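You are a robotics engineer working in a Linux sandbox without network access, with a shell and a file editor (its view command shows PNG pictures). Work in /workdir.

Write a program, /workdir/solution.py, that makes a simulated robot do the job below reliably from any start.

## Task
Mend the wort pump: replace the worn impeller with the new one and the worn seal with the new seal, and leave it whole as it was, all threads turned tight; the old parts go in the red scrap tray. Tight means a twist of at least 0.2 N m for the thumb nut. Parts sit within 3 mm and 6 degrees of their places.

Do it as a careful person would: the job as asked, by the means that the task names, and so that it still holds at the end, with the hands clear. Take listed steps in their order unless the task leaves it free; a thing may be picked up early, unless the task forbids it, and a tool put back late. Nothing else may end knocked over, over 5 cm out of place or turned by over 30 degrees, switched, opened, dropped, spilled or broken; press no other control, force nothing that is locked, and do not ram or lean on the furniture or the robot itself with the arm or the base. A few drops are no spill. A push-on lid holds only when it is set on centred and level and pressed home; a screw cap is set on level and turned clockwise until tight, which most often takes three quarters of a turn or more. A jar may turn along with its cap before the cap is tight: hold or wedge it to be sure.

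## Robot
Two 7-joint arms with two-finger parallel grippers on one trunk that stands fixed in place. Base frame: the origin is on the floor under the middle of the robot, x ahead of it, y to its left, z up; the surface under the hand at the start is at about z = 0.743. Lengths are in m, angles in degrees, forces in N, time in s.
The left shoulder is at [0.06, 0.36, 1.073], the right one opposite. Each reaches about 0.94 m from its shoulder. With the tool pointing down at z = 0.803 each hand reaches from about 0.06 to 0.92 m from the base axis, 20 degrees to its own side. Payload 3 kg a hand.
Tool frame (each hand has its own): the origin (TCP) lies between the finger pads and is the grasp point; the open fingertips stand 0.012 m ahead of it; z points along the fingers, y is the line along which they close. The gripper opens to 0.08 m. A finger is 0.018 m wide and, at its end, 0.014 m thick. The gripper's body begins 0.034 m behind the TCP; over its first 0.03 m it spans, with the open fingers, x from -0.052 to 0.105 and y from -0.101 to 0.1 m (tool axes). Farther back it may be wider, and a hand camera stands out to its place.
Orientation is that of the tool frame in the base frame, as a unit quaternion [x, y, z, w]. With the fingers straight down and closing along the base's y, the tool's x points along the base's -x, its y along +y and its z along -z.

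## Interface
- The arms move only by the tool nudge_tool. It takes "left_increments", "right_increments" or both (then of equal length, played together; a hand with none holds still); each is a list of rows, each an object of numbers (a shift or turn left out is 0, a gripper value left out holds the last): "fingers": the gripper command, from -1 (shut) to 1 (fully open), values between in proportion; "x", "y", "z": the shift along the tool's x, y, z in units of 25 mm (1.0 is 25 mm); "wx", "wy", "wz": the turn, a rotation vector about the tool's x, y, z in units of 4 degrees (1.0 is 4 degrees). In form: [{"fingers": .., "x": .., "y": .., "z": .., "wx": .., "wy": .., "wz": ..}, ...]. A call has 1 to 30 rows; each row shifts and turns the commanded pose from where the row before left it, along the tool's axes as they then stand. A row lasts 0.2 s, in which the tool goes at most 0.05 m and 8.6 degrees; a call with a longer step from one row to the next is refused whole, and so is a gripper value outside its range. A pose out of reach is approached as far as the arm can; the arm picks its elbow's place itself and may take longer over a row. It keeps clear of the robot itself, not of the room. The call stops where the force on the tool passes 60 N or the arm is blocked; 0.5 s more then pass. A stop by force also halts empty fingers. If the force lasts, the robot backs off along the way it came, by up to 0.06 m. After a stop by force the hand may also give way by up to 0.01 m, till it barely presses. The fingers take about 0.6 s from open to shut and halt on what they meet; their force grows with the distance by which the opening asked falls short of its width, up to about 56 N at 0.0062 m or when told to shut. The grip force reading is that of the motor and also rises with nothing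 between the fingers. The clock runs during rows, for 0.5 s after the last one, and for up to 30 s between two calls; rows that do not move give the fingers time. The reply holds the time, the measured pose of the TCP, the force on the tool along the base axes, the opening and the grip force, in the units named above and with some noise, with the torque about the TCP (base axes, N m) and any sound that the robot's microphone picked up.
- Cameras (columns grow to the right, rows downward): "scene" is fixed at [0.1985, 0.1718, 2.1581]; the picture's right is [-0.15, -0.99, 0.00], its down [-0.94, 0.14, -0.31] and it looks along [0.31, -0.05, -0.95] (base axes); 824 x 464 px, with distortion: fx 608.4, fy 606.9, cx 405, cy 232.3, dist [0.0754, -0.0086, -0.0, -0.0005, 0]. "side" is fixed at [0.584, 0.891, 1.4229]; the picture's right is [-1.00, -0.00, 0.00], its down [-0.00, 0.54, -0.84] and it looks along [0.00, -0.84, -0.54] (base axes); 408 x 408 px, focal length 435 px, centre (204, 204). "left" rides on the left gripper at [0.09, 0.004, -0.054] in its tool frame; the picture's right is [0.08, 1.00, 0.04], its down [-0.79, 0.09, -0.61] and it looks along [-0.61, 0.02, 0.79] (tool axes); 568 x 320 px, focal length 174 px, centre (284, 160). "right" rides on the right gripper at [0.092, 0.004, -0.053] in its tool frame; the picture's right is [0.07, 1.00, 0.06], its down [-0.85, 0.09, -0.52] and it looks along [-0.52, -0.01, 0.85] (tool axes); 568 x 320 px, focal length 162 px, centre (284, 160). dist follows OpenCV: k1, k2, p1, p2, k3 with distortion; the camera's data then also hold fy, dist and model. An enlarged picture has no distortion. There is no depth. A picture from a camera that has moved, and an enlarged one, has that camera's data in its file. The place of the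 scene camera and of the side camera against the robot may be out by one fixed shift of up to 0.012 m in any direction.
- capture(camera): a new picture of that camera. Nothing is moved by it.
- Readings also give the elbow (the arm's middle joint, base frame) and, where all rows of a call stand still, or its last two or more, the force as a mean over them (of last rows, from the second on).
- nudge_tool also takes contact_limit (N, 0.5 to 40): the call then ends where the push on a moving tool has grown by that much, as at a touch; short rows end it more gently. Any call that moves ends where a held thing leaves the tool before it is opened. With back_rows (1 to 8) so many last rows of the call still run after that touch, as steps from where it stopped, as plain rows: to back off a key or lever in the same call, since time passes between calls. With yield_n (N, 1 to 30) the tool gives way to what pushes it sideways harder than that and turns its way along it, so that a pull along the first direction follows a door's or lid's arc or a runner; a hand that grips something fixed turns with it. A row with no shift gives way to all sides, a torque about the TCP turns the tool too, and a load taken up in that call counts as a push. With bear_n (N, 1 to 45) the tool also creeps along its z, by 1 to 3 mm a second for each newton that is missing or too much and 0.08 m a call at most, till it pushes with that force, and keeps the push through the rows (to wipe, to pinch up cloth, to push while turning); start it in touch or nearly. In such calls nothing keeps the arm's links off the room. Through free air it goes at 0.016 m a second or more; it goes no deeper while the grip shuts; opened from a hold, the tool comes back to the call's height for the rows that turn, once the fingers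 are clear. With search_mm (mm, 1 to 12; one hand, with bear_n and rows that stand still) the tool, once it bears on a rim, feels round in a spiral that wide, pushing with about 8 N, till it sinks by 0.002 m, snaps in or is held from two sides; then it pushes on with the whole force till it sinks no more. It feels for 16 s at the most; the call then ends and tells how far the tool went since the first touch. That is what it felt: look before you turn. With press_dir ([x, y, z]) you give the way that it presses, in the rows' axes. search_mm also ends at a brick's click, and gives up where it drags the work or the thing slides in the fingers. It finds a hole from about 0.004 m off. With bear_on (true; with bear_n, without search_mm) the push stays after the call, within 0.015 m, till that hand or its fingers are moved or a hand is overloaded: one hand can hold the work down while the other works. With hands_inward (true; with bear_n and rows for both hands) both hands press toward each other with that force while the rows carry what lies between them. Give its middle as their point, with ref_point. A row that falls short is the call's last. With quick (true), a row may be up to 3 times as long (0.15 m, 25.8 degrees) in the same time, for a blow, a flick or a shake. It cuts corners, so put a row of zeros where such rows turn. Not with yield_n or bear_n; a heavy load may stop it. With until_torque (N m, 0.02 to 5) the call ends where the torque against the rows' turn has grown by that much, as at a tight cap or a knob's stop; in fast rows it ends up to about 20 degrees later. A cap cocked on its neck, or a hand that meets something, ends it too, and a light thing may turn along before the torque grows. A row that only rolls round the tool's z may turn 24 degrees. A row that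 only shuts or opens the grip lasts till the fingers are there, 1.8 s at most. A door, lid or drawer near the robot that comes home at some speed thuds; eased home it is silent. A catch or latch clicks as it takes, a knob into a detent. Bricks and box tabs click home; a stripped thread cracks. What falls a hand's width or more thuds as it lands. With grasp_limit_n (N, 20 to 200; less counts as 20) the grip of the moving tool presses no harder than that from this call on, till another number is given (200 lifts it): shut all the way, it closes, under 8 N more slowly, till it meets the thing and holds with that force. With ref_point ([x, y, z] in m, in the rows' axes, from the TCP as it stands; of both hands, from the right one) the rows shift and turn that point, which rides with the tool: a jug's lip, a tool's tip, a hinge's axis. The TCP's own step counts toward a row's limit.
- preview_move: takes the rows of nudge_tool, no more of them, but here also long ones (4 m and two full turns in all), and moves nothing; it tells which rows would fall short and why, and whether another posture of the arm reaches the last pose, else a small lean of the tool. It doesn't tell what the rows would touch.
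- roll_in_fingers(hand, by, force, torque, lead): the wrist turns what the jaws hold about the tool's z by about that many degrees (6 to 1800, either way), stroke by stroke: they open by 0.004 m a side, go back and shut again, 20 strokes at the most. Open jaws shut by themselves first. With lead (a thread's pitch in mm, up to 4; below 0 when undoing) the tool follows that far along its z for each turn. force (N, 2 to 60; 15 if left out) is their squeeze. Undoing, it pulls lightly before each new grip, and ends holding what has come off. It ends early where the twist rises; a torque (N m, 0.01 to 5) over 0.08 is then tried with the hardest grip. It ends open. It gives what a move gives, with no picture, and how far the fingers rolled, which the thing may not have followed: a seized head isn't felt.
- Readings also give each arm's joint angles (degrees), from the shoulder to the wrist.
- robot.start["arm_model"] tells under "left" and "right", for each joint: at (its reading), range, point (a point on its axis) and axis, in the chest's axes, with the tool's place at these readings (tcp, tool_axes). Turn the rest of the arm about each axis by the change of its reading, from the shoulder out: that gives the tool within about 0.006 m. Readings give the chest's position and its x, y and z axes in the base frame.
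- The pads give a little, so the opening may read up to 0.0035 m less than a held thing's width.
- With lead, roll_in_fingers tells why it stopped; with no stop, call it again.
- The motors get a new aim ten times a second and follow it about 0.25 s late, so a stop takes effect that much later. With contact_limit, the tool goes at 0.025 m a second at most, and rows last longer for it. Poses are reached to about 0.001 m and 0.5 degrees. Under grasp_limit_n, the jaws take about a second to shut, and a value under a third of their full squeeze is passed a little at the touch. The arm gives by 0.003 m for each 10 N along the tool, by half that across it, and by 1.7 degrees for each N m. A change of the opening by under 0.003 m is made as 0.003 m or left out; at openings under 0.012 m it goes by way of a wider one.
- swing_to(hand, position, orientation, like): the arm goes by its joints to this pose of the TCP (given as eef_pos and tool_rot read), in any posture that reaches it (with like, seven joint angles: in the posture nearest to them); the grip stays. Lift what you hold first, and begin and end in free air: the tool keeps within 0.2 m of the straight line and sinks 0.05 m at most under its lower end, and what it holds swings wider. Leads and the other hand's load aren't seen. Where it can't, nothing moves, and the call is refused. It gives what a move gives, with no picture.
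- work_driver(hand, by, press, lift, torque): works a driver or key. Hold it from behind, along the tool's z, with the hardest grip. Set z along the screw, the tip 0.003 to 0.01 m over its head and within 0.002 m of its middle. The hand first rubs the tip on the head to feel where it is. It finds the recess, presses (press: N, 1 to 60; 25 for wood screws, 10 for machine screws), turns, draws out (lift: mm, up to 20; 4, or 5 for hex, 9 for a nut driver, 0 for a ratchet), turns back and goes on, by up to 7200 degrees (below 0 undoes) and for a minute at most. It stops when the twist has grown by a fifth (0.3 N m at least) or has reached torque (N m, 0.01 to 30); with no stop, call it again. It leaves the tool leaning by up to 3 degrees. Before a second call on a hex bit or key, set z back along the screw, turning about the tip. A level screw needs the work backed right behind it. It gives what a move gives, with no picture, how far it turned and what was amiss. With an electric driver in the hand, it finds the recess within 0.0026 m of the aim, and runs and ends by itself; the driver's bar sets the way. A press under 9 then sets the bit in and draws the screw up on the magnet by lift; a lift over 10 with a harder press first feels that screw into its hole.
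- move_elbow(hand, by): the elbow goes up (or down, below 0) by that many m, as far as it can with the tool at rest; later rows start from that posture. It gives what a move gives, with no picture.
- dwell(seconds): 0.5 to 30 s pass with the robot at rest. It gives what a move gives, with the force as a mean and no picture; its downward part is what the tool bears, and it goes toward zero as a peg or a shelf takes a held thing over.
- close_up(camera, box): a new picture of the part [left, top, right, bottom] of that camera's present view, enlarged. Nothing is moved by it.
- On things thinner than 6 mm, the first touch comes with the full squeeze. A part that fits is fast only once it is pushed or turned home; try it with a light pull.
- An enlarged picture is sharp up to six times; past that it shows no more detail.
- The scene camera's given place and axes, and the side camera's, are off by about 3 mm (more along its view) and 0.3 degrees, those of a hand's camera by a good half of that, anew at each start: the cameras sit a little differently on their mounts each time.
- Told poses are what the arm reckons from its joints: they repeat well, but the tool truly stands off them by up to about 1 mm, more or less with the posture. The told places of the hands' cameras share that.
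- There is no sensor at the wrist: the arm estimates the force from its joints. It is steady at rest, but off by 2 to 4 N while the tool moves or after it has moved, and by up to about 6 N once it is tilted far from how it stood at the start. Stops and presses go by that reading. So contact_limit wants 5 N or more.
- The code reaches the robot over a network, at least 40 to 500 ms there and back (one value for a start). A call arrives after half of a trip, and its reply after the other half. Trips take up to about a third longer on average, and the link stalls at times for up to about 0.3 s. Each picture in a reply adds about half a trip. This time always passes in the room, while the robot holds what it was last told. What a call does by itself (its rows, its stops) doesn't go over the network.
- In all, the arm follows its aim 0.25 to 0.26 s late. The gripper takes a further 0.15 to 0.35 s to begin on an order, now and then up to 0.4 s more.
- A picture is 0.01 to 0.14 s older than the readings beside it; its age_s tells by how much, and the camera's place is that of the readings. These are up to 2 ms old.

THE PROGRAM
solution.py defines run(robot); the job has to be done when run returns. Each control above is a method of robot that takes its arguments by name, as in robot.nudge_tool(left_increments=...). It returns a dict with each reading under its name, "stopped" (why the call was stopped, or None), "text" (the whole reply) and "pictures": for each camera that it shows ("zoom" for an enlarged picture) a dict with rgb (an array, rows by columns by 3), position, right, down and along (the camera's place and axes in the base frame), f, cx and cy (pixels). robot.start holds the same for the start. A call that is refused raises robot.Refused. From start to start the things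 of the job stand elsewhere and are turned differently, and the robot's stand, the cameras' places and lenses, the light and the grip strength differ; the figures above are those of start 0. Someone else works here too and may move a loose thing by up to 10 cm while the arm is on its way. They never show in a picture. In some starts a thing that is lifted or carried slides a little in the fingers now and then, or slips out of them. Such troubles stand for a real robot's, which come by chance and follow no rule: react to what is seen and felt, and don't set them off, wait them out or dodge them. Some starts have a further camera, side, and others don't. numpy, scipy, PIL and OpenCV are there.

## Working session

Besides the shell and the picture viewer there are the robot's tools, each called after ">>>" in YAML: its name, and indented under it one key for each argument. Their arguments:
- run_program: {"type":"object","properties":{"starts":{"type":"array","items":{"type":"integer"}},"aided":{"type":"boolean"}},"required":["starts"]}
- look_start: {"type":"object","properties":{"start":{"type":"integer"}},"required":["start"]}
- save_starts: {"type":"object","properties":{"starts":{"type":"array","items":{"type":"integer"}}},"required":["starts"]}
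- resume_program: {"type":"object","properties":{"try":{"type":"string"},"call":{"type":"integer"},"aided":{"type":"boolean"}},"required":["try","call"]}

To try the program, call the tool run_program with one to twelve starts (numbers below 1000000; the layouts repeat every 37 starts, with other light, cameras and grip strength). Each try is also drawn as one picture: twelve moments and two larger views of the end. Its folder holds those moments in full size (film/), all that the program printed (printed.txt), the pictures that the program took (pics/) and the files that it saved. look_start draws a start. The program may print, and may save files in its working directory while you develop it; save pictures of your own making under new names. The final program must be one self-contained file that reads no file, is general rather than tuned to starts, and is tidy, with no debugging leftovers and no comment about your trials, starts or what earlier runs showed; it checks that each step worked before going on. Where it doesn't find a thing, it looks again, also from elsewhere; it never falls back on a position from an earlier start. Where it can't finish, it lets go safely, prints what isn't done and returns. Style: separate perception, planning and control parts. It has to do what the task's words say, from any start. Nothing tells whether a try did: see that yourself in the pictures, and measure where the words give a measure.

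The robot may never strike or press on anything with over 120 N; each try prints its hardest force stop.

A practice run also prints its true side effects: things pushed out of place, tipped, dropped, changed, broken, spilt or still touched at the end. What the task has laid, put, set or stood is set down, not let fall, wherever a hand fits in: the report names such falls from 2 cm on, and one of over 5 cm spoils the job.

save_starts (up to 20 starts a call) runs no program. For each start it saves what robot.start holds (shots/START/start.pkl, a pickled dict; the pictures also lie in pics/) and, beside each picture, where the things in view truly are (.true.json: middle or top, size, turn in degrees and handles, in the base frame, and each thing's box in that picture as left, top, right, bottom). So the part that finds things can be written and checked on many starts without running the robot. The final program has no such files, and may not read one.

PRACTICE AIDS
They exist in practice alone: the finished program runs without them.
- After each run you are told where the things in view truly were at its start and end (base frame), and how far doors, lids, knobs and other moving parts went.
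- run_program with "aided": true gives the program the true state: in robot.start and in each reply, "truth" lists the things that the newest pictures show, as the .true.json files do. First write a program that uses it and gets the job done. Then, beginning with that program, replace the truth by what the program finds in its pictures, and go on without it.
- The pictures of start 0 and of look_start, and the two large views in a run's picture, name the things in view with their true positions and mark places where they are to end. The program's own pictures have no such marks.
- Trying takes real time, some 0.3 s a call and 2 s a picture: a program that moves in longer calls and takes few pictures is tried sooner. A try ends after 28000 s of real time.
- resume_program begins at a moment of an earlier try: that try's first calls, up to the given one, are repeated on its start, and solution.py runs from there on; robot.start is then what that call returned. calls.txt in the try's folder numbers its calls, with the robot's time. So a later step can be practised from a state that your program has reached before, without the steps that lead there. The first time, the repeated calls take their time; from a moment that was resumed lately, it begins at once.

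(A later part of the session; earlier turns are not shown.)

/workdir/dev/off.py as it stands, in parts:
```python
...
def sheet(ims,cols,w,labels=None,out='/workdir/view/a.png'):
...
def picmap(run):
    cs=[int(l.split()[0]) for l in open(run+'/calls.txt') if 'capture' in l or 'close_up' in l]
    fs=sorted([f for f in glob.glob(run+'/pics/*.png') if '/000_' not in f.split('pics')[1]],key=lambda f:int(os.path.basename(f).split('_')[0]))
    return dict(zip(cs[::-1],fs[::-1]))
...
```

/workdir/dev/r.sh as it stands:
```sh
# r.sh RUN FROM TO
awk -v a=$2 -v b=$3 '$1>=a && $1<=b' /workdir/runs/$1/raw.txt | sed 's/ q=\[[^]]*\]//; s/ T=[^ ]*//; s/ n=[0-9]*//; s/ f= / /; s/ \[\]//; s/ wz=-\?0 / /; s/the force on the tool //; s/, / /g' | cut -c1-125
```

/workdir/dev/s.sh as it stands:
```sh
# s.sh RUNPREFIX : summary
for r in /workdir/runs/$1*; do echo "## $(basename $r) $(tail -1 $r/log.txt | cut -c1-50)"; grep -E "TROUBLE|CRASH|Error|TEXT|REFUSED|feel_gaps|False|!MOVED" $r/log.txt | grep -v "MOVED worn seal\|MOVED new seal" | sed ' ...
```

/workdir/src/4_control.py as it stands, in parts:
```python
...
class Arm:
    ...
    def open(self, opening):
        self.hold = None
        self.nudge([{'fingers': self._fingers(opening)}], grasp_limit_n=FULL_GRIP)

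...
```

```bash
cd /workdir && sed -i 's/| grep -v "MOVED worn seal/| grep -v "False.*search\\|heard: thud\\|MOVED worn seal/' dev/s.sh; cat > dev/pic.py <<'E'
# pic.py WIDTH COLS RUN:CALL[:l,t,r,b] ...
exec(open('/workdir/dev/off.py').read())
ims=[];labs=[]
for a in sys.argv[3:]:
    run,call,*box=a.split(':'); m=picmap('/workdir/runs/'+run); c=min(m,key=lambda c:abs(c-int(call))); im=cv2.imread(m[c])[:,:,::-1]
    if box: l,t,r,b=map(int,box[0].split(',')); im=im[t:b,l:r]
    ims.append(255*(im/255)**0.8); labs.append(f'{run}:{c}')
sheet(ims,int(sys.argv[2]),int(sys.argv[1]),labs)
E
sh dev/r.sh 060_start35 270 276; sh dev/r.sh 060_start33 350 354; sh dev/r.sh 060_start31 324 329; sh dev/r.sh 060_start36 284 288; grep -E "capture|close_up" runs/060_start35/calls.txt | awk '$1>274 && $1<290 {printf $1" "}'; python3 dev/pic.py 600 2 060_start35:277 060_start35:284 060_start33:350 060_start31:349
```

```text
270 l dz=0.0 f=-1.0 [200] p=[0.6926 0.2558 0.9343] F=[0.4 -0.4 0.4] w=0.0245 
272 l dz=-35.0 p=[0.6927 0.2562 0.9688] F=[1.6 0.2 -3.5] w=0.0248 
273 l dz=-20.0 p=[0.6924 0.2563 0.9893] F=[0.4 -0.2 -2.5] w=0.0248 
274 l dz=142.8 p=[0.5727 0.2271 0.9894] F=[2.7 0.1 -0.2] w=0.0  the held thing left the tool; the commanded pose is now the 
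275 l dz=0.0 p=[0.5725 0.2267 0.9897] F=[2.6 -0.7 0.2] w=0.0 
276 l dz=0.0 f=-0.8 [200] p=[0.5725 0.2269 0.9896] F=[2.8 -0.4 0.2] w=0.0082 
351 l dz=24.3 wz=-1 p=[0.5893 0.1164 0.8126] F=[1.3 -1.2 0.4] w=0.0597 
352 l dz=34.2 [7] p=[0.589 0.1161 0.8118] F=[1.8 -1.2 -1.4] w=0.0597  changed by as much as was asked; the c
353 l dz=0.0 f=0.498 [200] p=[0.5887 0.1158 0.8121] F=[0.0 -1.1 -1.2] w=0.0597 
354 l dz=-24.3 p=[0.5897 0.1161 0.8371] F=[1.4 0.1 -2.6] w=0.0597 
324 l dz=22.1 wz=-14 p=[0.9247 0.3245 0.8059] F=[0.6 -1.5 -1.0] w=0.0584 
325 l dz=31.5 [7] p=[0.9244 0.3251 0.7717] F=[0.1 -0.8 0.0] w=0.0584 
326 l dz=0.0 f=-1.0 [200] p=[0.9243 0.3254 0.7704] F=[0.6 -1.0 0.0] w=0.0442 
328 l dz=-98.7 p=[0.9243 0.3252 0.8477] F=[0.2 -0.8 0.6] w=0.0064  the held thing left the tool; the commanded pose is now th
329 l dz=0.0 p=[0.9243 0.3253 0.8477] F=[0.6 -1.7 0.4] w=0.0 
284 l dz=0.0 f=-1.0 [200] p=[0.6915 0.0184 0.8947] F=[-1.0 0.1 0.5] w=0.0423 
286 l dz=0.0 f=-1.0 [200] p=[0.6915 0.0184 0.8947] F=[-1.0 0.0 0.6] w=0.0423 
287 l dz=-80.0 p=[0.6919 0.0183 0.9594] F=[-0.2 0.0 -1.4] w=0.0 : the held thing left the tool; the commanded pose is now the
288 l dz=0.0 p=[0.6918 0.0183 0.9594] F=[-0.2 -0.1 -1.3] w=0.0 
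281 282 283 284 285 286 287 288 
```

View /workdir/view/a.png

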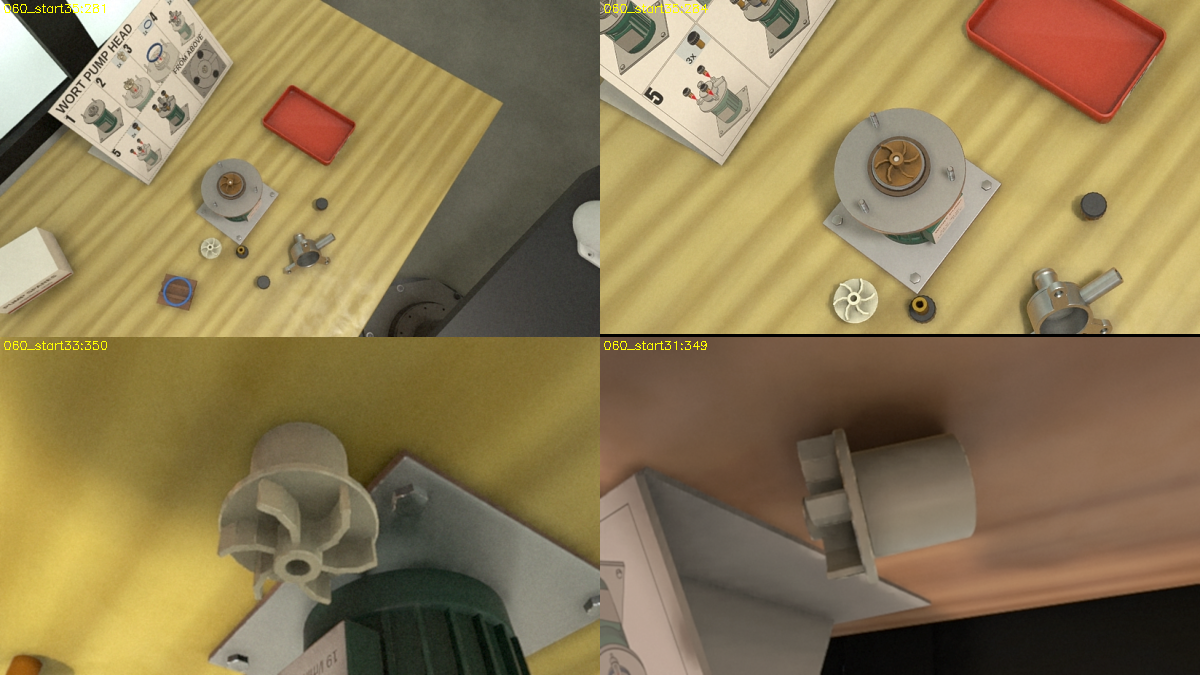

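```bash
cd /workdir && cat src/1_head.py src/2a_view.py
```

```text
"""Mend the wort pump: new impeller and seal in, worn ones in the scrap tray, cover back on and nuts tight.

After the model of the work come four parts: perception (pictures to places), planning (places to hand poses),
control (hand poses to robot calls) and the job, which strings them together and checks each step.
Lengths are in m and angles in degrees, in the robot's base frame.
"""
from collections import namedtuple
from functools import cached_property
from itertools import permutations, product

import cv2
import numpy as np
from scipy import ndimage
from scipy.optimize import least_squares
from scipy.spatial.transform import Rotation

# ======================================================================================================
# Model
# ======================================================================================================

# The pump at scale 1; the scale is measured. *_Z are heights over the table.
PLATE_R, PLATE_Z, FLANGE_R, FLANGE_Z = 0.09, 0.012, 0.063, 0.1295
SEAT_Z, SPIGOT_R, SPIGOT_Z, PIN_Z = 0.1343, 0.0247, 0.143, 0.156
STUD_CIRCLE, STUD_ANGLES, STUD_Z = 0.05145, np.array([180, 65, -65]), 0.160
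BETWEEN_STUDS = np.array([22, 32, 43, 90, 137, 148, 158])
IMPELLER_Z, COVER_Z, INLET_R, BORE_R = 0.157, 0.2058, 0.0115, 0.0083
NUT_SEATED_Z, NUT_ENTERED_Z, PITCH = 0.1886, 0.195, 0.001

# Each kind of part at scale 1: its size, how wide it is between the fingers and how far below its top it is taken.
Kind = namedtuple('Kind', 'radius height foot_radius grip_width grip_depth')
NUT = Kind(0.0136, 0.0412, 0.0075, 0.026, 0.002)
COVER = Kind(0.073, 0.0665, 0.030, 0.023, 0.0152)
IMPELLER = Kind(0.0226, 0.0433, 0.0161, 0.044, -0.001)
SEAL = Kind(0.030, 0.005, 0.030, 0.005, -0.0078)
# The tilts in which each kind comes to rest: upright, on its side and on its head.
LYING = 77.5
TILTS = {NUT: (0, LYING, 180), IMPELLER: (0, LYING, 180), COVER: (0,), SEAL: (0,)}

# The surroundings, which do not scale.
ROUGH_TABLE_Z = 0.743
WORK_MIDDLE, WORK_REACH = (0.68, 0.0), (0.48, 0.85)       # the part of the room ahead that is looked at
REST_H, TRAY_FLOOR, TRAY_H = 0.016, 0.004, 0.033

FINGERTIP = 0.012      # how far the fingertips stand ahead of the TCP
SIDES = ('left', 'right')
UP = np.array([0.0, 0.0, 1.0])

# A hand pose: the TCP, the turn about the vertical and the lean about the fingers' closing line.
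Pose = namedtuple('Pose', 'pos yaw lean')
# Where a part belongs on the pump: the middle of its top and its yaw.
Seat = namedtuple('Seat', 'top yaw')
# The scrap tray: the middle of its floor, the heading of its long side and its size.
Tray = namedtuple('Tray', 'middle yaw length width')


class Trouble(Exception):
    """A step did not work."""


class Refusal(Trouble):
    """The robot refused a call."""


class Missing(Trouble):
    """A part was looked for everywhere in vain."""


class Pump:
    """The fixed body of the pump: the foot of its axis, its scale and the heading of the cover's outlet."""

    def __init__(self, foot, scale, outlet):
        self.foot, self.scale, self.outlet = foot, scale, outlet

    def axis(self, height):
        return self.foot + height * self.scale * UP

    def studs(self, height):
        return self.axis(height) + STUD_CIRCLE * self.scale * heading(self.outlet + STUD_ANGLES)

    def carries(self, part):
        return bool(apart(part.top, self.foot) < FLANGE_R * self.scale and part.top[2] > self.axis(FLANGE_Z)[2])

    def between_studs(self, angle):
        """The nearest direction to this one in which fingers on either side of the axis clear the studs."""
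        return angle + min(wrap(self.outlet + BETWEEN_STUDS - angle, 180), key=abs)


class Part:
    """A loose part as last known: the middle of its top, and its own axes, of which the last points up when it stands."""

    def __init__(self, name, kind, scale, seat=None, fitted=False):
        self.name, self.kind, self.scale = name, kind, scale
        self.radius, self.height, self.foot_radius, self.grip_width, self.grip_depth = (scale * size for size in kind)
        self.seat = seat
        self.top, self.axes = (seat.top, about_z(seat.yaw)) if seat else (None, np.eye(3))
        self.fitted = fitted        # whether it is on the pump
        self.felt = fitted          # whether its place is known better than one picture can tell
        self.lost = False           # whether it has to be searched for

    foot = property(lambda self: self.top - self.height * self.axes[:, 2])
    middle = property(lambda self: (self.top + self.foot) / 2)
    yaw = property(lambda self: bearing(self.axes[:, 0]))
    tilt = property(lambda self: tilt_of(self.axes))
    worn = property(lambda self: self.name.startswith('worn'))
    fallen = property(lambda self: self.kind is not SEAL and self.tilt > 45)

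    def rise(self, tilt):
        """How high the middle of its top is over its lowest point, at this tilt."""
        tilt = np.radians(tilt)
        return max(self.height * np.cos(tilt) + self.foot_radius * np.sin(tilt), self.radius * np.sin(tilt))


def heading(angle):
    """Level unit vectors at these angles from the x axis."""
    angle = np.radians(angle)
    return np.stack([np.cos(angle), np.sin(angle), np.zeros_like(angle)], axis=-1)


def bearing(vector):
    return float(np.degrees(np.arctan2(vector[1], vector[0])))


def wrap(angle, period=360):
    return (angle + period / 2) % period - period / 2


def unit(vectors):
    return vectors / np.linalg.norm(vectors, axis=-1, keepdims=True)


def at(point, z):
    """The point at height z over or under this one."""
    return np.array([point[0], point[1], z])


def apart(a, b):
    """Level distance."""
    return np.linalg.norm(np.asarray(a)[..., :2] - np.asarray(b)[..., :2], axis=-1)


def about_z(angle):
    return np.column_stack([heading(float(angle)), heading(angle + 90.0), UP])


def about(axis, angle):
    return Rotation.from_rotvec(angle * axis, degrees=True).as_matrix()


def tilt_of(axes):
    return np.degrees(np.arccos(np.clip(axes[2, 2], -1, 1)))


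def lean_of(tool):
    return np.degrees(np.arcsin(-tool[2, 0]))


def tool_axes(pose):
    return Rotation.from_euler('ZY', [pose.yaw, -pose.lean], degrees=True).as_matrix() @ np.diag([-1.0, 1.0, -1.0])


def shifted(pose, by):
    return pose._replace(pos=pose.pos + by)


def raised(pose, by):
    return shifted(pose, by * UP)


def line(start, end, step, turn):
    """Evenly spaced poses after start, up to end, no more than step and turn apart."""
    count = max(np.linalg.norm(end.pos - start.pos) / step, np.hypot(end.yaw - start.yaw, end.lean - start.lean) / turn)
    shares = np.linspace(0, 1, int(np.ceil(max(count, 1))) + 1)[1:]
    return [Pose(*(a + (b - a) * share for a, b in zip(start, end))) for share in shares]


# ======================================================================================================
# Perception
# ======================================================================================================

# Weights on log red, green and blue: in these tones the wanted things stand out dark.
GREY, RED, NOT_BLUE = np.array([0.35, 0.45, 0.2]), np.array([0.7, 0.3, 0.0]), np.array([1.0, 0.0, -1.0])
# Brightness and, stressed, the two colour differences: for edges that may show in any of them.
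ANY_TONE = np.array([GREY, [1.5, -1.5, 0], [0.6, 0.6, -1.2]]).T


class View:
    """A picture with its camera's geometry. hand is the TCP, tool axes and opening of the hand that took it."""

    def __init__(self, picture, error=0.0, hand=None):
        self.rgb = np.asarray(picture['rgb'], np.float32)
        self.place = np.asarray(picture['position']) + error
        self.axes = np.array([picture['right'], picture['down'], picture['along']])
        self.focal = np.array([picture['f'], picture.get('fy', picture['f'])])
        self.centre = np.array([picture['cx'], picture['cy']]) - 0.5
        self.dist = np.array(picture.get('dist', np.zeros(5)), float)
        self.hand = hand

    def depth(self, points):
        return (points - self.place) @ self.axes[2]

    def pixel_size(self, point):
        return max(self.depth(point), 0.02) / self.focal[0]

    def pixels(self, points):
        local = (points - self.place) @ self.axes.T
        flat = local[..., :2] / np.maximum(local[..., 2:], 1e-3)
        if self.dist.any():
            k1, k2, p1, p2, k3 = self.dist
            r2 = np.minimum((flat * flat).sum(axis=-1, keepdims=True), 1.5)
            flat = flat * (1 + k1 * r2 + k2 * r2 ** 2 + k3 * r2 ** 3 + 2 * flat @ [[p2], [p1]]) + r2 * [p2, p1]
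        return flat * self.focal + self.centre

    def at_height(self, point, z):
        """Where the line of sight through the point has this height."""
        return self.place + (point - self.place) * (z - self.place[2]) / (point[2] - self.place[2])

    @cached_property
    def tones(self):
        """Log colours: their differences do not depend on the light."""
        return np.log(cv2.GaussianBlur(self.rgb, (0, 0), 0.9) + 12)

    @cached_property
    def slopes(self):
        smooth, level = (cv2.GaussianBlur(self.rgb, (0, 0), blur) for blur in (0.9, 4))
        return [np.gradient(smooth, axis=axis) / (level + 20) for axis in (1, 0)]

    @cached_property
    def clear(self):
        """1 where the picture is not covered by the hand's own fingers or palm."""
        mask = np.ones(self.rgb.shape[:2], np.float32)
        if self.hand:
            pos, axes, opening = self.hand
            blocks = [[(x, y, -0.034) for x in (-0.2, 0.022) for y in (-0.11, 0.11)]]
            for outline in (((0, 0.012), (0.015, 0.012), (0, -0.007), (0.016, -0.007)),
                            ((0.002, -0.007), (0.016, -0.007), (0.012, -0.034), (0.033, -0.034))):
                blocks += [[(x, sign * (opening / 2 + y), z) for x in (-0.01, 0.01) for y, z in outline]
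                           for sign in (-1, 1)]
            for block in blocks:
                corners = self.pixels(pos + np.array(block) @ axes.T)
                cv2.fillConvexPoly(mask, cv2.convexHull(np.round(corners).astype(np.int32)), 0)
        return cv2.erode(mask, np.ones((5, 5), np.uint8), borderValue=0)

    def shows(self, points):
        return sample(self.clear, self.pixels(points)) > 0.5


def sample(image, pixels):
    """The image's values at these pixel coordinates."""
    grid = np.atleast_2d(pixels).astype(np.float32)
    values = cv2.remap(image, grid.reshape(-1, *grid.shape[-2:]), None, cv2.INTER_LINEAR, borderMode=cv2.BORDER_REPLICATE)
    return values.reshape(pixels.shape[:-1] + image.shape[2:])


def level_grid(middle, reach, step):
    """Points on a level square, or with two reaches an oblong, round the middle."""
    x, y = (np.arange(-half, half + step / 2, step) for half in np.broadcast_to(reach, 2))
    return middle + np.stack(np.broadcast_arrays(x[:, None], y, 0.0), axis=-1)


# ---- Edges. Each has a point, a direction along the edge and one toward its lighter side (zero if not known).

def arc(radius, z, lighter=0, start=0, span=360, middle=0.0):
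    """A level arc; lighter is 1 if the outside is the lighter, -1 if the inside is."""
    count = int(max(np.radians(span) * radius / 0.0015, span / 15, 1))
    angles = start + span * (np.arange(count) + 0.5) / count
    return np.stack([middle + radius * heading(angles) + z * UP, heading(angles + 90), lighter * heading(angles)], axis=1)


def straight(a, b, lighter=(0, 0, 0), step=0.0015):
    a, b = np.array(a, float), np.array(b, float)
    count = int(max(np.linalg.norm(b - a) / step, 1))
    points = a + (b - a) * ((np.arange(count) + 0.5) / count)[:, None]
    return np.stack(np.broadcast_arrays(points, unit(b - a), np.array(lighter, float)), axis=1)


def cylinder(radius, top, bottom, eye, lighter=0):
    """The outline of an upright cylinder as seen from the eye."""
    toward, half = bearing(eye), np.degrees(np.arccos(min(radius / np.hypot(*eye[:2]), 0.99)))
    near, far = (toward - half, 2 * half), (toward + half, 360 - 2 * half)
    sides = [straight(radius * out + top * UP, radius * out + bottom * UP, lighter * out)
             for out in heading(toward + np.array([-half, half]))]
    return np.vstack([arc(radius, top, lighter, *(far if eye[2] > top else near)),
                      arc(radius, bottom, lighter, *(near if eye[2] > bottom else far))] + sides)


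def unhidden(edges, eye, radius, heights):
    """The edges that are not behind level discs of this radius at these heights."""
    for z in heights:
        share = (z - edges[:, 0, 2]) / (eye[2] - edges[:, 0, 2])
        crossing = edges[:, 0] + share[:, None] * (eye - edges[:, 0])
        edges = edges[(share < 1e-6) | (share > 1) | (apart(crossing, (0, 0)) > radius + 0.001)]
    return edges


def carried(edges, pos, axes):
    """Edges given in a frame, in the base frame."""
    return edges @ axes.T + np.array([pos, np.zeros(3), np.zeros(3)])


def contrast(view, outline, tone, pos, axes, shifts):
    """How well an outline, roughly placed, shows at each of these shifts; 1 at best."""
    edges = carried(outline((view.place - pos) @ axes), pos, axes)
    edges = edges[::max(len(edges) // max(40, 20000 // len(shifts)), 1)]
    across = unit(np.cross(edges[:, 1], edges[:, 0] - view.place)) * max(0.0011, view.pixel_size(pos))
    side = np.sign((across * edges[:, 2]).sum(axis=1))
    one, other = (view.pixels(edges[:, 0] + sign * across + shifts[:, None]) for sign in (1, -1))
    step = sample(view.tones, one) - sample(view.tones, other)
    step = np.where(side, side * (step @ tone), np.linalg.norm(step @ ANY_TONE, axis=-1) - 0.1)
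    return (np.tanh(step / 0.2) * sample(view.clear, one)).mean(axis=1)


def match_edges(view, edges, tone, reach):
    """The best edge in the picture within reach (pixels) of each: its pixel, normal, weight and distance."""
    pixel = view.pixels(edges[:, 0])
    along, lighter = (view.pixels(edges[:, 0] + 1e-4 * edges[:, i]) - pixel for i in (1, 2))
    normal = unit(along[:, ::-1] * [1, -1] + 1e-12)
    side = np.sign((lighter * normal).sum(axis=1))[:, None]
    offsets = np.arange(-reach - 0.5, reach + 0.6, 0.25)
    probes = pixel[:, None] + offsets[:, None] * normal[:, None]
    slope = sum(sample(view.slopes[i], probes) * normal[:, i, None, None] for i in (0, 1))
    strength = np.where(side, side * (slope @ tone), np.linalg.norm(slope @ ANY_TONE, axis=-1))
    peaks = (strength[:, 1:-1] >= strength[:, 2:]) & (strength[:, 1:-1] > strength[:, :-2])
    merit = peaks * strength[:, 1:-1] * (1 - 0.5 * (offsets[1:-1] / reach) ** 2)
    distance = offsets[1:-1][merit.argmax(axis=1)]
    weight = np.clip((merit.max(axis=1) - 0.008) / 0.025, 0, 1) * view.shows(edges[:, 0])
    return pixel + distance[:, None] * normal, normal, weight, np.abs(distance)


def fit_frame(views, outline, tone, pos, axes, spread, reach, basis=np.eye(3)):
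    """Move a frame so that its edges lie on those in the pictures.

    outline(eye) gives the edges seen from that place, both in the frame. spread is how far the frame may be off:
    three shifts and three turns, along the basis. Returns the frame and the share of its edges that was found.
    """
    spread = np.concatenate([spread[:3], np.radians(spread[3:])])
    change = np.zeros(6)

    def frame(change):
        shift, turn = (change * spread).reshape(2, 3) @ basis.T
        return pos + shift, Rotation.from_rotvec(turn).as_matrix() @ axes

    def matches(reach):
        here, turned = frame(change)
        for view in views:
            edges = outline((view.place - here) @ turned)
            reach_px = max(reach / view.pixel_size(here), 2)
            yield (view, edges[:, 0], reach_px) + match_edges(view, carried(edges, here, turned), tone, reach_px)

    def misfit(change, found):
        here, turned = frame(change)
        errors = [0.3 * change]
        for view, points, reach_px, pixel, normal, weight, _ in found:
            off = ((view.pixels(here + points @ turned.T) - pixel) * normal).sum(axis=1) / (0.3 * reach_px)
            errors.append(np.sign(off) * np.sqrt(weight * np.log1p(off * off)))
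        return np.concatenate(errors)

    for step_reach in np.geomspace(reach, 0.0006, 5):
        change = least_squares(misfit, change, args=(list(matches(step_reach)),), method='lm', xtol=1e-4).x
    here, turned = frame(change)
    found = seen = 0
    for view, points, _, _, _, weight, distance in matches(0.002):
        found += (weight * (distance < max(0.0005 / view.pixel_size(here), 1.3))).sum()
        seen += max(view.shows(here + points @ turned.T).sum(), 0.7 * len(points))
    return here, turned, found / seen
```

```bash
cd /workdir && cat src/2b_parts.py
```

```text
# ---- Outlines of the parts at scale 1, from the middle of their tops: the round edges and those that show the yaw.

def knob_edges(eye):
    """Seen from low down, the far edge is that of the knob's smaller top face."""
    edges = cylinder(0.0138, -0.002, -0.0137, eye, 1)
    if abs(eye[2]) > np.hypot(*eye[:2]):
        return edges
    return np.vstack([edges[edges[:, 0, 2] < -0.0021], arc(0.0122, 0, 1, bearing(eye) + 110, 140)])


def nut_edges(eye):
    return [knob_edges(eye), unhidden(cylinder(0.0075, -0.018, -0.0412, eye), eye, 0.0138, (-0.002, -0.0137))], []


def cover_edges(eye):
    hole = STUD_CIRCLE * heading(0.0)
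    lug = np.vstack([arc(0.0032, -0.058, middle=hole), arc(0.0092, -0.058, 0, -120, 240, hole)]
                    + [straight((0.031, y, -0.058), (0.045, y, -0.058)) for y in (-0.008, 0.008)])
    flank = 0.008 * unit(np.cross(heading(0.0), eye + 0.0465 * UP))
    limbs = np.vstack([carried(lug, np.zeros(3), about_z(angle)) for angle in STUD_ANGLES]
                      + [straight(side + (0.032, 0, -0.0465), side + (0.07, 0, -0.0465)) for side in (flank, -flank)])
    body, limbs = (unhidden(edges, eye, INLET_R, np.linspace(0, -0.035, 8))
                   for edges in (arc(0.0302, -0.0357), unhidden(limbs, eye, 0.03, np.linspace(-0.0357, -0.06, 6))))
    return [arc(BORE_R, 0, 1), body[::2]], [limbs]


def impeller_edges(eye):
    """From above or near by it shows its hub and vanes, from the side its disc and shank, and from below its foot."""
    elevation, toward = unit(eye)[2], bearing(eye)
    disc = cylinder(0.0226, -0.01, -0.0115, eye)
    shank = unhidden(cylinder(0.0161, -0.0115, -0.0412, eye), eye, 0.0226, (-0.01, -0.0115))
    if elevation < -0.4:
        disc = unhidden(disc, eye, 0.0161, np.linspace(-0.012, -0.0412, 8))
        return [arc(0.0036, -0.0412, 1), arc(0.0161, -0.0412, 0, toward - 80, 160)[::2], disc[::2], shank[::2]], []
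    if elevation < 0.4 and np.linalg.norm(eye) > 0.13:
        return [arc(0.0226, z, 0, toward - 85, 170)[::2] for z in (-0.0095, -0.0115)] + [shank], []
    spine = np.array([(0.0065, 0, 0), (0.0115, 0.0006, 0), (0.0165, 0.0036, 0), (0.0202, 0.0092, 0)]) @ about_z(23)
    vane = np.vstack([straight(a + 0.0011 * out, b + 0.0011 * out, -out) for a, b in zip(spine, spine[1:])
                      for out in heading(bearing(b - a) + np.array([-90, 90]))])
    return ([arc(0.0032, 0.003, 1), arc(0.0065, 0.003, -1), disc[::2], shank[::2]],
            [carried(vane, np.zeros(3), about_z(angle)) for angle in range(0, 360, 60)])


def seal_edges(eye):
    return [cylinder(0.030, -0.0007, -0.0043, eye, 1), arc(0.0252, -0.0007, -1, bearing(eye) - 85, 170),
            arc(0.0252, -0.0043, -1, bearing(eye) + 95, 170)], []


def finger_edges(opening):
    """Where the black pads meet the light fingers, in the tool frame."""
    seams = [((0.0111, 0.008, -0.004), (0.0106, 0.0081, 0.009)), ((0.0079, 0.0067, -0.0071), (-0.0061, 0.0067, -0.0071))]
    return np.vstack([straight(*[(x, 0.0003 + sign * (opening / 2 + y), z) for x, y, z in seam], (0, sign, 0), 0.0007)
                      for seam in seams for sign in (-1, 1)])


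EDGES = {NUT: nut_edges, COVER: cover_edges, IMPELLER: impeller_edges, SEAL: seal_edges}
YAWS = {NUT: [0], COVER: np.arange(0, 360, 2), IMPELLER: np.arange(0, 60, 4), SEAL: [0]}

Sighting = namedtuple('Sighting', 'top axes support')


def scaled(outline, scale):
    return lambda eye: outline(eye / scale) * np.array([[scale], [1], [1]])


def outline_of(part, round_only=False):
    """In the pump, the impeller's shank is out of sight."""
    def outline(eye):
        round_edges, others = EDGES[part.kind](eye)
        edges = np.vstack(round_edges + ([] if round_only else others))
        return edges[edges[:, 0, 2] > -0.0116] if part.kind is IMPELLER and part.fitted else edges
    return scaled(outline, part.scale)


def tone_of(part):
    return NOT_BLUE if part.name == 'new seal' else RED


def box_of_shifts(reaches, step):
    ticks = [step * np.arange(-round(reach / step), round(reach / step) + 1) for reach in reaches]
    return np.stack(np.meshgrid(*ticks), axis=-1).reshape(-1, 3)


def distinct_best(scores, points, count, spacing):
    """The indices of the highest scores whose points lie apart."""
    chosen = []
    for index in np.argsort(scores)[::-1]:
        if np.all(np.linalg.norm(points[chosen] - points[index], axis=1) >= spacing):
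            chosen.append(index)
        if len(chosen) == count:
            break
    return chosen


def find_part(view, part, stances, shifts, spread, basis=np.eye(3), any_yaw=True):
    """Sightings of the part from among these stances (top, axes), each tried at these shifts; the best first.

    Worn vanes still tell the yaw, but are not in shape enough for the fine fit.
    """
    rough, whole, fine = (outline_of(part, round_only) for round_only in (any_yaw, False, part.worn))
    tone = tone_of(part)
    guesses = []
    for top, axes in stances:
        scores = contrast(view, rough, tone, top, axes, shifts)
        guesses += [(scores[i], top + shifts[i], axes) for i in distinct_best(scores, shifts, 2, 0.005)]
    sightings = []
    keys = np.array([[*top, *0.03 * axes[:, 2]] for _, top, axes in guesses])
    for _, top, axes in (guesses[i] for i in distinct_best([guess[0] for guess in guesses], keys, 4, 0.005)):
        if any_yaw:
            nudges = box_of_shifts((0.001, 0.001, 0), 0.001)
            axes = max((axes @ about_z(yaw) for yaw in YAWS[part.kind]),
                       key=lambda turned: contrast(view, whole, tone, top, turned, nudges).max())
        sightings.append(Sighting(*fit_frame([view], fine, tone, top, axes, spread, 0.002, basis)))
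    return sorted(sightings, key=lambda sighting: -sighting.support)


def find_resting(view, part, tilt, place, reach):
    """Sightings of the part at rest with this tilt on the level surface through this place, within reach of it."""
    tile = min(reach, max(0.03, view.depth(place) / 20))
    middles = place + part.rise(tilt) * UP + box_of_shifts((reach - tile / 2, reach - tile / 2, 0), 2 * tile)
    middles = [middle for middle in middles if view.shows(middle + box_of_shifts((tile, tile, 0), tile)).any()]
    slants = [about(way, tilt) for way in heading(np.arange(0, 360, 10 if tilt % 180 else 360))]
    stances = [(middle + at(axes[:, 2], 0) * part.height / 2, axes) for middle, axes in product(middles, slants)]
    return find_part(view, part, stances, box_of_shifts((tile, tile, 0), 0.0015), (0.003, 0.003, 0, 0, 0, 3))


def find_ring(view, part, top, floors):
    """Sightings of a seal near this point. If it lies level about as high as one of the floors, it is taken to be on that."""
    slants = [np.eye(3)] + [about(way, tilt) for way in heading(np.arange(0, 360, 30)) for tilt in (12, 24)]
    sightings = find_part(view, part, [(top, axes) for axes in slants], box_of_shifts((0.024, 0.024, 0.009), 0.003),
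                          (0.004, 0.004, 0.004, 10, 10, 0), any_yaw=False)
    for index, (top, axes, support) in enumerate(sightings):
        z = min(floors + part.height, key=lambda z: abs(z - top[2]))
        if abs(z - top[2]) < 0.005 and axes[2, 2] > 0.997:
            sightings[index] = Sighting(view.at_height(top, z), np.eye(3), support)
    return sightings


def find_held(view, part, top, axes):
    """Sightings of a part between the fingers, where it may have slid or swung from this place."""
    pos, tool, _ = view.hand
    swings = [about(tool[:, 1], angle) for angle in range(-30, 31, 6)]
    spread = (0.003, 0.003, 0.003, 8, 8, 0) if part.kind is SEAL else (0.003, 0.0003, 0.003, 0, 5, 2)
    return find_part(view, part, [(pos + swing @ (top - pos), swing @ axes) for swing in swings],
                     box_of_shifts((0.009, 0, 0.009), 0.001) @ tool.T, spread, tool, any_yaw=False)


def camera_error(view):
    """How far a hand's camera truly sits from its told place, in tool axes, judged by the open fingers; or None."""
    pos, axes, opening = view.hand
    view.hand = None
    shifts = box_of_shifts((0.007,) * 3, 0.001)
    shift = shifts[contrast(view, lambda eye: finger_edges(opening), GREY, pos, axes, shifts).argmax()]
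    seen, _, support = fit_frame([view], lambda eye: finger_edges(opening), GREY, pos + shift, axes,
                                 (0.005, 0.005, 0.005, 0, 0, 0), 0.0015)
    return (pos - seen) @ axes if support > 0.75 else None


# ---- The pump, the tray and the table.

def pump_from(knobs):
    """The pump whose studs lie nearest to these three knobs, the knobs in the studs' order, and the misfit."""
    studs = (STUD_CIRCLE * heading(STUD_ANGLES)) @ [1, 1j, 0]
    fits = []
    for order in permutations(knobs):
        places = np.array(order) @ [1, 1j, 0]
        turn, middle = np.polyfit(studs, places, 1)
        foot = np.array([middle.real, middle.imag, np.mean(order, axis=0)[2] - NUT_SEATED_Z * abs(turn)])
        fits.append((Pump(foot, abs(turn), np.angle(turn, deg=True)), order, np.abs(middle + turn * studs - places).max()))
    return min(fits, key=lambda fit: fit[2])


def head_outline(pump):
    """The knobs and the inlet of the closed pump, from the top of the inlet."""
    def outline(eye):
        knobs = STUD_CIRCLE * heading(STUD_ANGLES) + (NUT_SEATED_Z - COVER_Z) * UP
        return np.vstack([arc(BORE_R, 0, 1)] + [carried(knob_edges(eye - knob), knob, np.eye(3)) for knob in knobs])
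    return scaled(outline, pump.scale)


def pump_candidates(view):
    """Pumps that three dark knobs round a dark bore suggest, the likeliest first."""
    step = 0.002
    grid = level_grid(at(WORK_MIDDLE, ROUGH_TABLE_Z + NUT_SEATED_Z - 0.007), WORK_REACH, step)
    slope = np.array(np.gradient(sample(view.tones @ RED, view.pixels(grid)))) * view.shows(grid)
    slope /= np.hypot(*slope) + 0.04

    def roundness(radius):
        return sum(np.roll(way[0] * slope[0] + way[1] * slope[1], -np.round(radius / step * way[:2]).astype(int), (0, 1))
                   for way in heading(np.arange(0, 360, 15))) / 24

    knob, bore, places = roundness(NUT.radius), roundness(BORE_R).ravel(), grid.reshape(-1, 3)
    scales, outlets = (values.ravel() for values in np.meshgrid(np.arange(0.86, 1.15, 0.02), np.arange(-180, 180, 1.5)))
    studs = STUD_CIRCLE * scales[:, None, None] * heading(outlets[:, None] + STUD_ANGLES)
    found = []
    for index in distinct_best(bore, places, 60, 0.01):
        inlet = view.at_height(places[index], ROUGH_TABLE_Z + COVER_Z)
        scores = sample(knob, (inlet + studs - grid[0, 0])[..., 1::-1] / step)
        scores = scores.sum(axis=1) + scores.min(axis=1) + bore[index]
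        best = scores.argmax()
        found.append((scores[best], Pump(inlet - COVER_Z * scales[best] * UP, scales[best], outlets[best])))
    return [pump for _, pump in sorted(found, key=lambda entry: -entry[0])[:3]]


def measure_pump(views, pump, reach, depth):
    """The pump and the tops of its nuts, from a guess that may be off by reach, and by depth in height; or None."""
    def fit(outline, guess, reach):
        shifts = box_of_shifts((reach, reach, min(reach, depth)), 0.002)
        scores = sum(contrast(view, outline, RED, guess, np.eye(3), shifts) for view in views)
        spread = (0.003, 0.003, depth, 0, 0, 0)
        return Sighting(*fit_frame(views, outline, RED, guess + shifts[scores.argmax()], np.eye(3), spread, 0.002))

    knobs = pump.studs(NUT_SEATED_Z)
    for step_reach in (reach, 0.004):
        seen = [fit(scaled(knob_edges, pump.scale), knob, step_reach) for knob in knobs]
        pump, knobs, misfit = pump_from([sighting.top for sighting in seen])
    inlet = fit(outline_of(Part('cover', COVER, pump.scale), True), pump.axis(COVER_Z), 0.002)
    if misfit > 0.0015 or np.mean([sighting.support for sighting in seen + [inlet]]) < 0.45:
        return None
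    return Pump(at(pump.foot, inlet.top[2] - COVER_Z * pump.scale), pump.scale, pump.outlet), list(knobs)


def fixed_camera_error(view, rough, pump):
    """How far the camera that saw the rough pump in this view sits from its told place."""
    seen, _, _ = fit_frame([view], head_outline(pump), RED, rough.axis(COVER_Z), about_z(pump.outlet),
                           (0.005, 0.005, 0.005, 0, 0, 1), 0.003)
    return pump.axis(COVER_Z) - seen


def table_round(pump):
    return level_grid(pump.foot - [0.1, 0, 0], (0.18, 0.45), 0.01)


def hues(view, pump):
    """The picture's two colour differences, red to green and green to blue, less those of the table round the pump."""
    tones = cv2.GaussianBlur(view.tones, (0, 0), 0.7)
    hue, table = tones[..., :2] - tones[..., 1:], table_round(pump)
    return hue - np.median(sample(hue, view.pixels(table))[view.shows(table)], axis=0)


def find_changes(before, view, z, step=0.004):
    """Places at this height where a fixed camera's picture has changed over about a part's width, the most changed first."""
    grid = level_grid(at(WORK_MIDDLE, z), WORK_REACH, step)
    change = cv2.GaussianBlur(np.log((view.rgb + 40) / (before.rgb + 40)), (0, 0), 1.2)
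    change = np.linalg.norm((change - np.median(change, axis=(0, 1))) @ ANY_TONE, axis=-1).astype(np.float32)
    share = ndimage.gaussian_filter(1.0 * (sample(change, view.pixels(grid)) * view.shows(grid) > 0.12), 0.01 / step)
    peaks = (share > 0.25) & (share == ndimage.maximum_filter(share, 7))
    return grid[peaks][distinct_best(share[peaks], grid[peaks], 20, 0.025)]


def red_columns(view, pump, grid):
    """For points on the table: how red the picture is both there and at the height of the tray's rim, and if it shows them."""
    redness, shown = hues(view, pump)[..., 0], view.shows(grid) & view.shows(grid + TRAY_H * UP)
    return shown * np.minimum(*(sample(redness, view.pixels(grid + z * UP)) for z in (0.003, TRAY_H))), shown


def find_tray(view, pump, step=0.003):
    """The red tray, or None."""
    grid = level_grid(at(WORK_MIDDLE, pump.foot[2]), WORK_REACH, step)
    redness, _ = red_columns(view, pump, grid)
    level = ndimage.minimum_filter(redness, 12).max()
    blobs, count = ndimage.label(ndimage.binary_opening(redness > max(0.55 * level, 0.15), np.ones((3, 3))))
    if not count:
        return None
    red = blobs == np.bincount(blobs[blobs > 0]).argmax()
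    middle, sides, yaw = cv2.minAreaRect(grid[red][:, :2].astype(np.float32))
    if not (0.08 < min(sides) and max(sides) < 0.25 and red.sum() * step ** 2 > 0.8 * sides[0] * sides[1]):
        return None
    return Tray(at(middle, pump.foot[2] + TRAY_FLOOR), yaw + 90 * (sides[1] > sides[0]), max(sides), min(sides))


def find_tray_again(view, pump, tray, step=0.003):
    """The tray near its known place, or None. It may be partly hidden."""
    grid, patch = level_grid(at(tray.middle, pump.foot[2]), 0.24, step), level_grid(np.zeros(3), 0.15, step)
    redness, shown = red_columns(view, pump, grid)
    votes, fits = (np.clip((redness - np.median(redness[shown])) / 0.15 - 0.8, -0.5, 1) * shown).astype(np.float32), []
    for yaw in tray.yaw + np.arange(-90, 90, 3):
        beyond = (np.abs(patch @ about_z(yaw))[..., :2] - [tray.length / 2, tray.width / 2]).max(axis=-1)
        shape = np.where(beyond < 0, 1, -1 * (beyond < 0.02)) / (beyond < 0).sum()
        scores = cv2.filter2D(votes, -1, shape, borderType=cv2.BORDER_CONSTANT)
        scores -= 0.3 * apart(grid, tray.middle) + 0.001 * abs(yaw - tray.yaw)
        fits.append((scores.max(), yaw, grid.reshape(-1, 3)[scores.argmax()]))
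    score, yaw, middle = max(fits, key=lambda fit: fit[0])
    return tray._replace(middle=middle + TRAY_FLOOR * UP, yaw=yaw) if score > 0.35 else None


def map_table(views, pump, known):
    """Places well inside the table's edges, and posts (x, y, top, radius) for whatever stands on it besides the known.

    Space is empty where any camera sees the table's wood through it.
    """
    step, heights = 0.015, np.arange(0, 0.3, 0.015)
    grid = level_grid(at(WORK_MIDDLE, pump.foot[2]), WORK_REACH, step)
    space = grid[:, :, None] + heights[:, None] * UP
    empty = np.zeros(space.shape[:3], bool)
    for view in views:
        hue = hues(view, pump)
        wood = (np.abs(hue[..., 0]) < 0.11) & (hue.sum(axis=-1) > -0.15) & (view.tones[..., 0] > np.log(50))
        empty |= view.shows(space) & (sample(ndimage.uniform_filter(wood.astype(np.float32), 4), view.pixels(space)) > 0.9)
    patches, _ = ndimage.label(ndimage.binary_opening(empty[:, :, 0]))
    bare = patches == np.bincount(patches[patches > 0]).argmax()
    table = cv2.fillConvexPoly(np.zeros(bare.shape, np.uint8), cv2.convexHull(np.argwhere(bare.T).astype(np.int32)), 1)
    inside = ndimage.distance_transform_edt(np.pad(table, 1))[1:-1, 1:-1] * step
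    tops = np.where(empty.any(axis=2), heights[empty.argmax(axis=2)], heights[-1])
    tops = np.minimum(tops, 0.07 + 3 * step * ndimage.distance_transform_edt(tops > 0))
    standing = ndimage.binary_opening((tops > 0) & (inside > 0.02), np.ones((2, 2)))
    hidden = np.zeros(bare.shape, bool)
    for *top, radius in known:
        shade = np.linspace(top, views[0].at_height(np.array(top), pump.foot[2]), 5)
        hidden |= apart(grid[:, :, None], shade).min(axis=2) < radius + 0.025
    standing &= ~hidden
    posts = np.column_stack([grid[standing] + tops[standing, None] * UP, np.full(standing.sum(), 0.6 * step)])
    return grid[bare & (inside > 0.11)], posts
```

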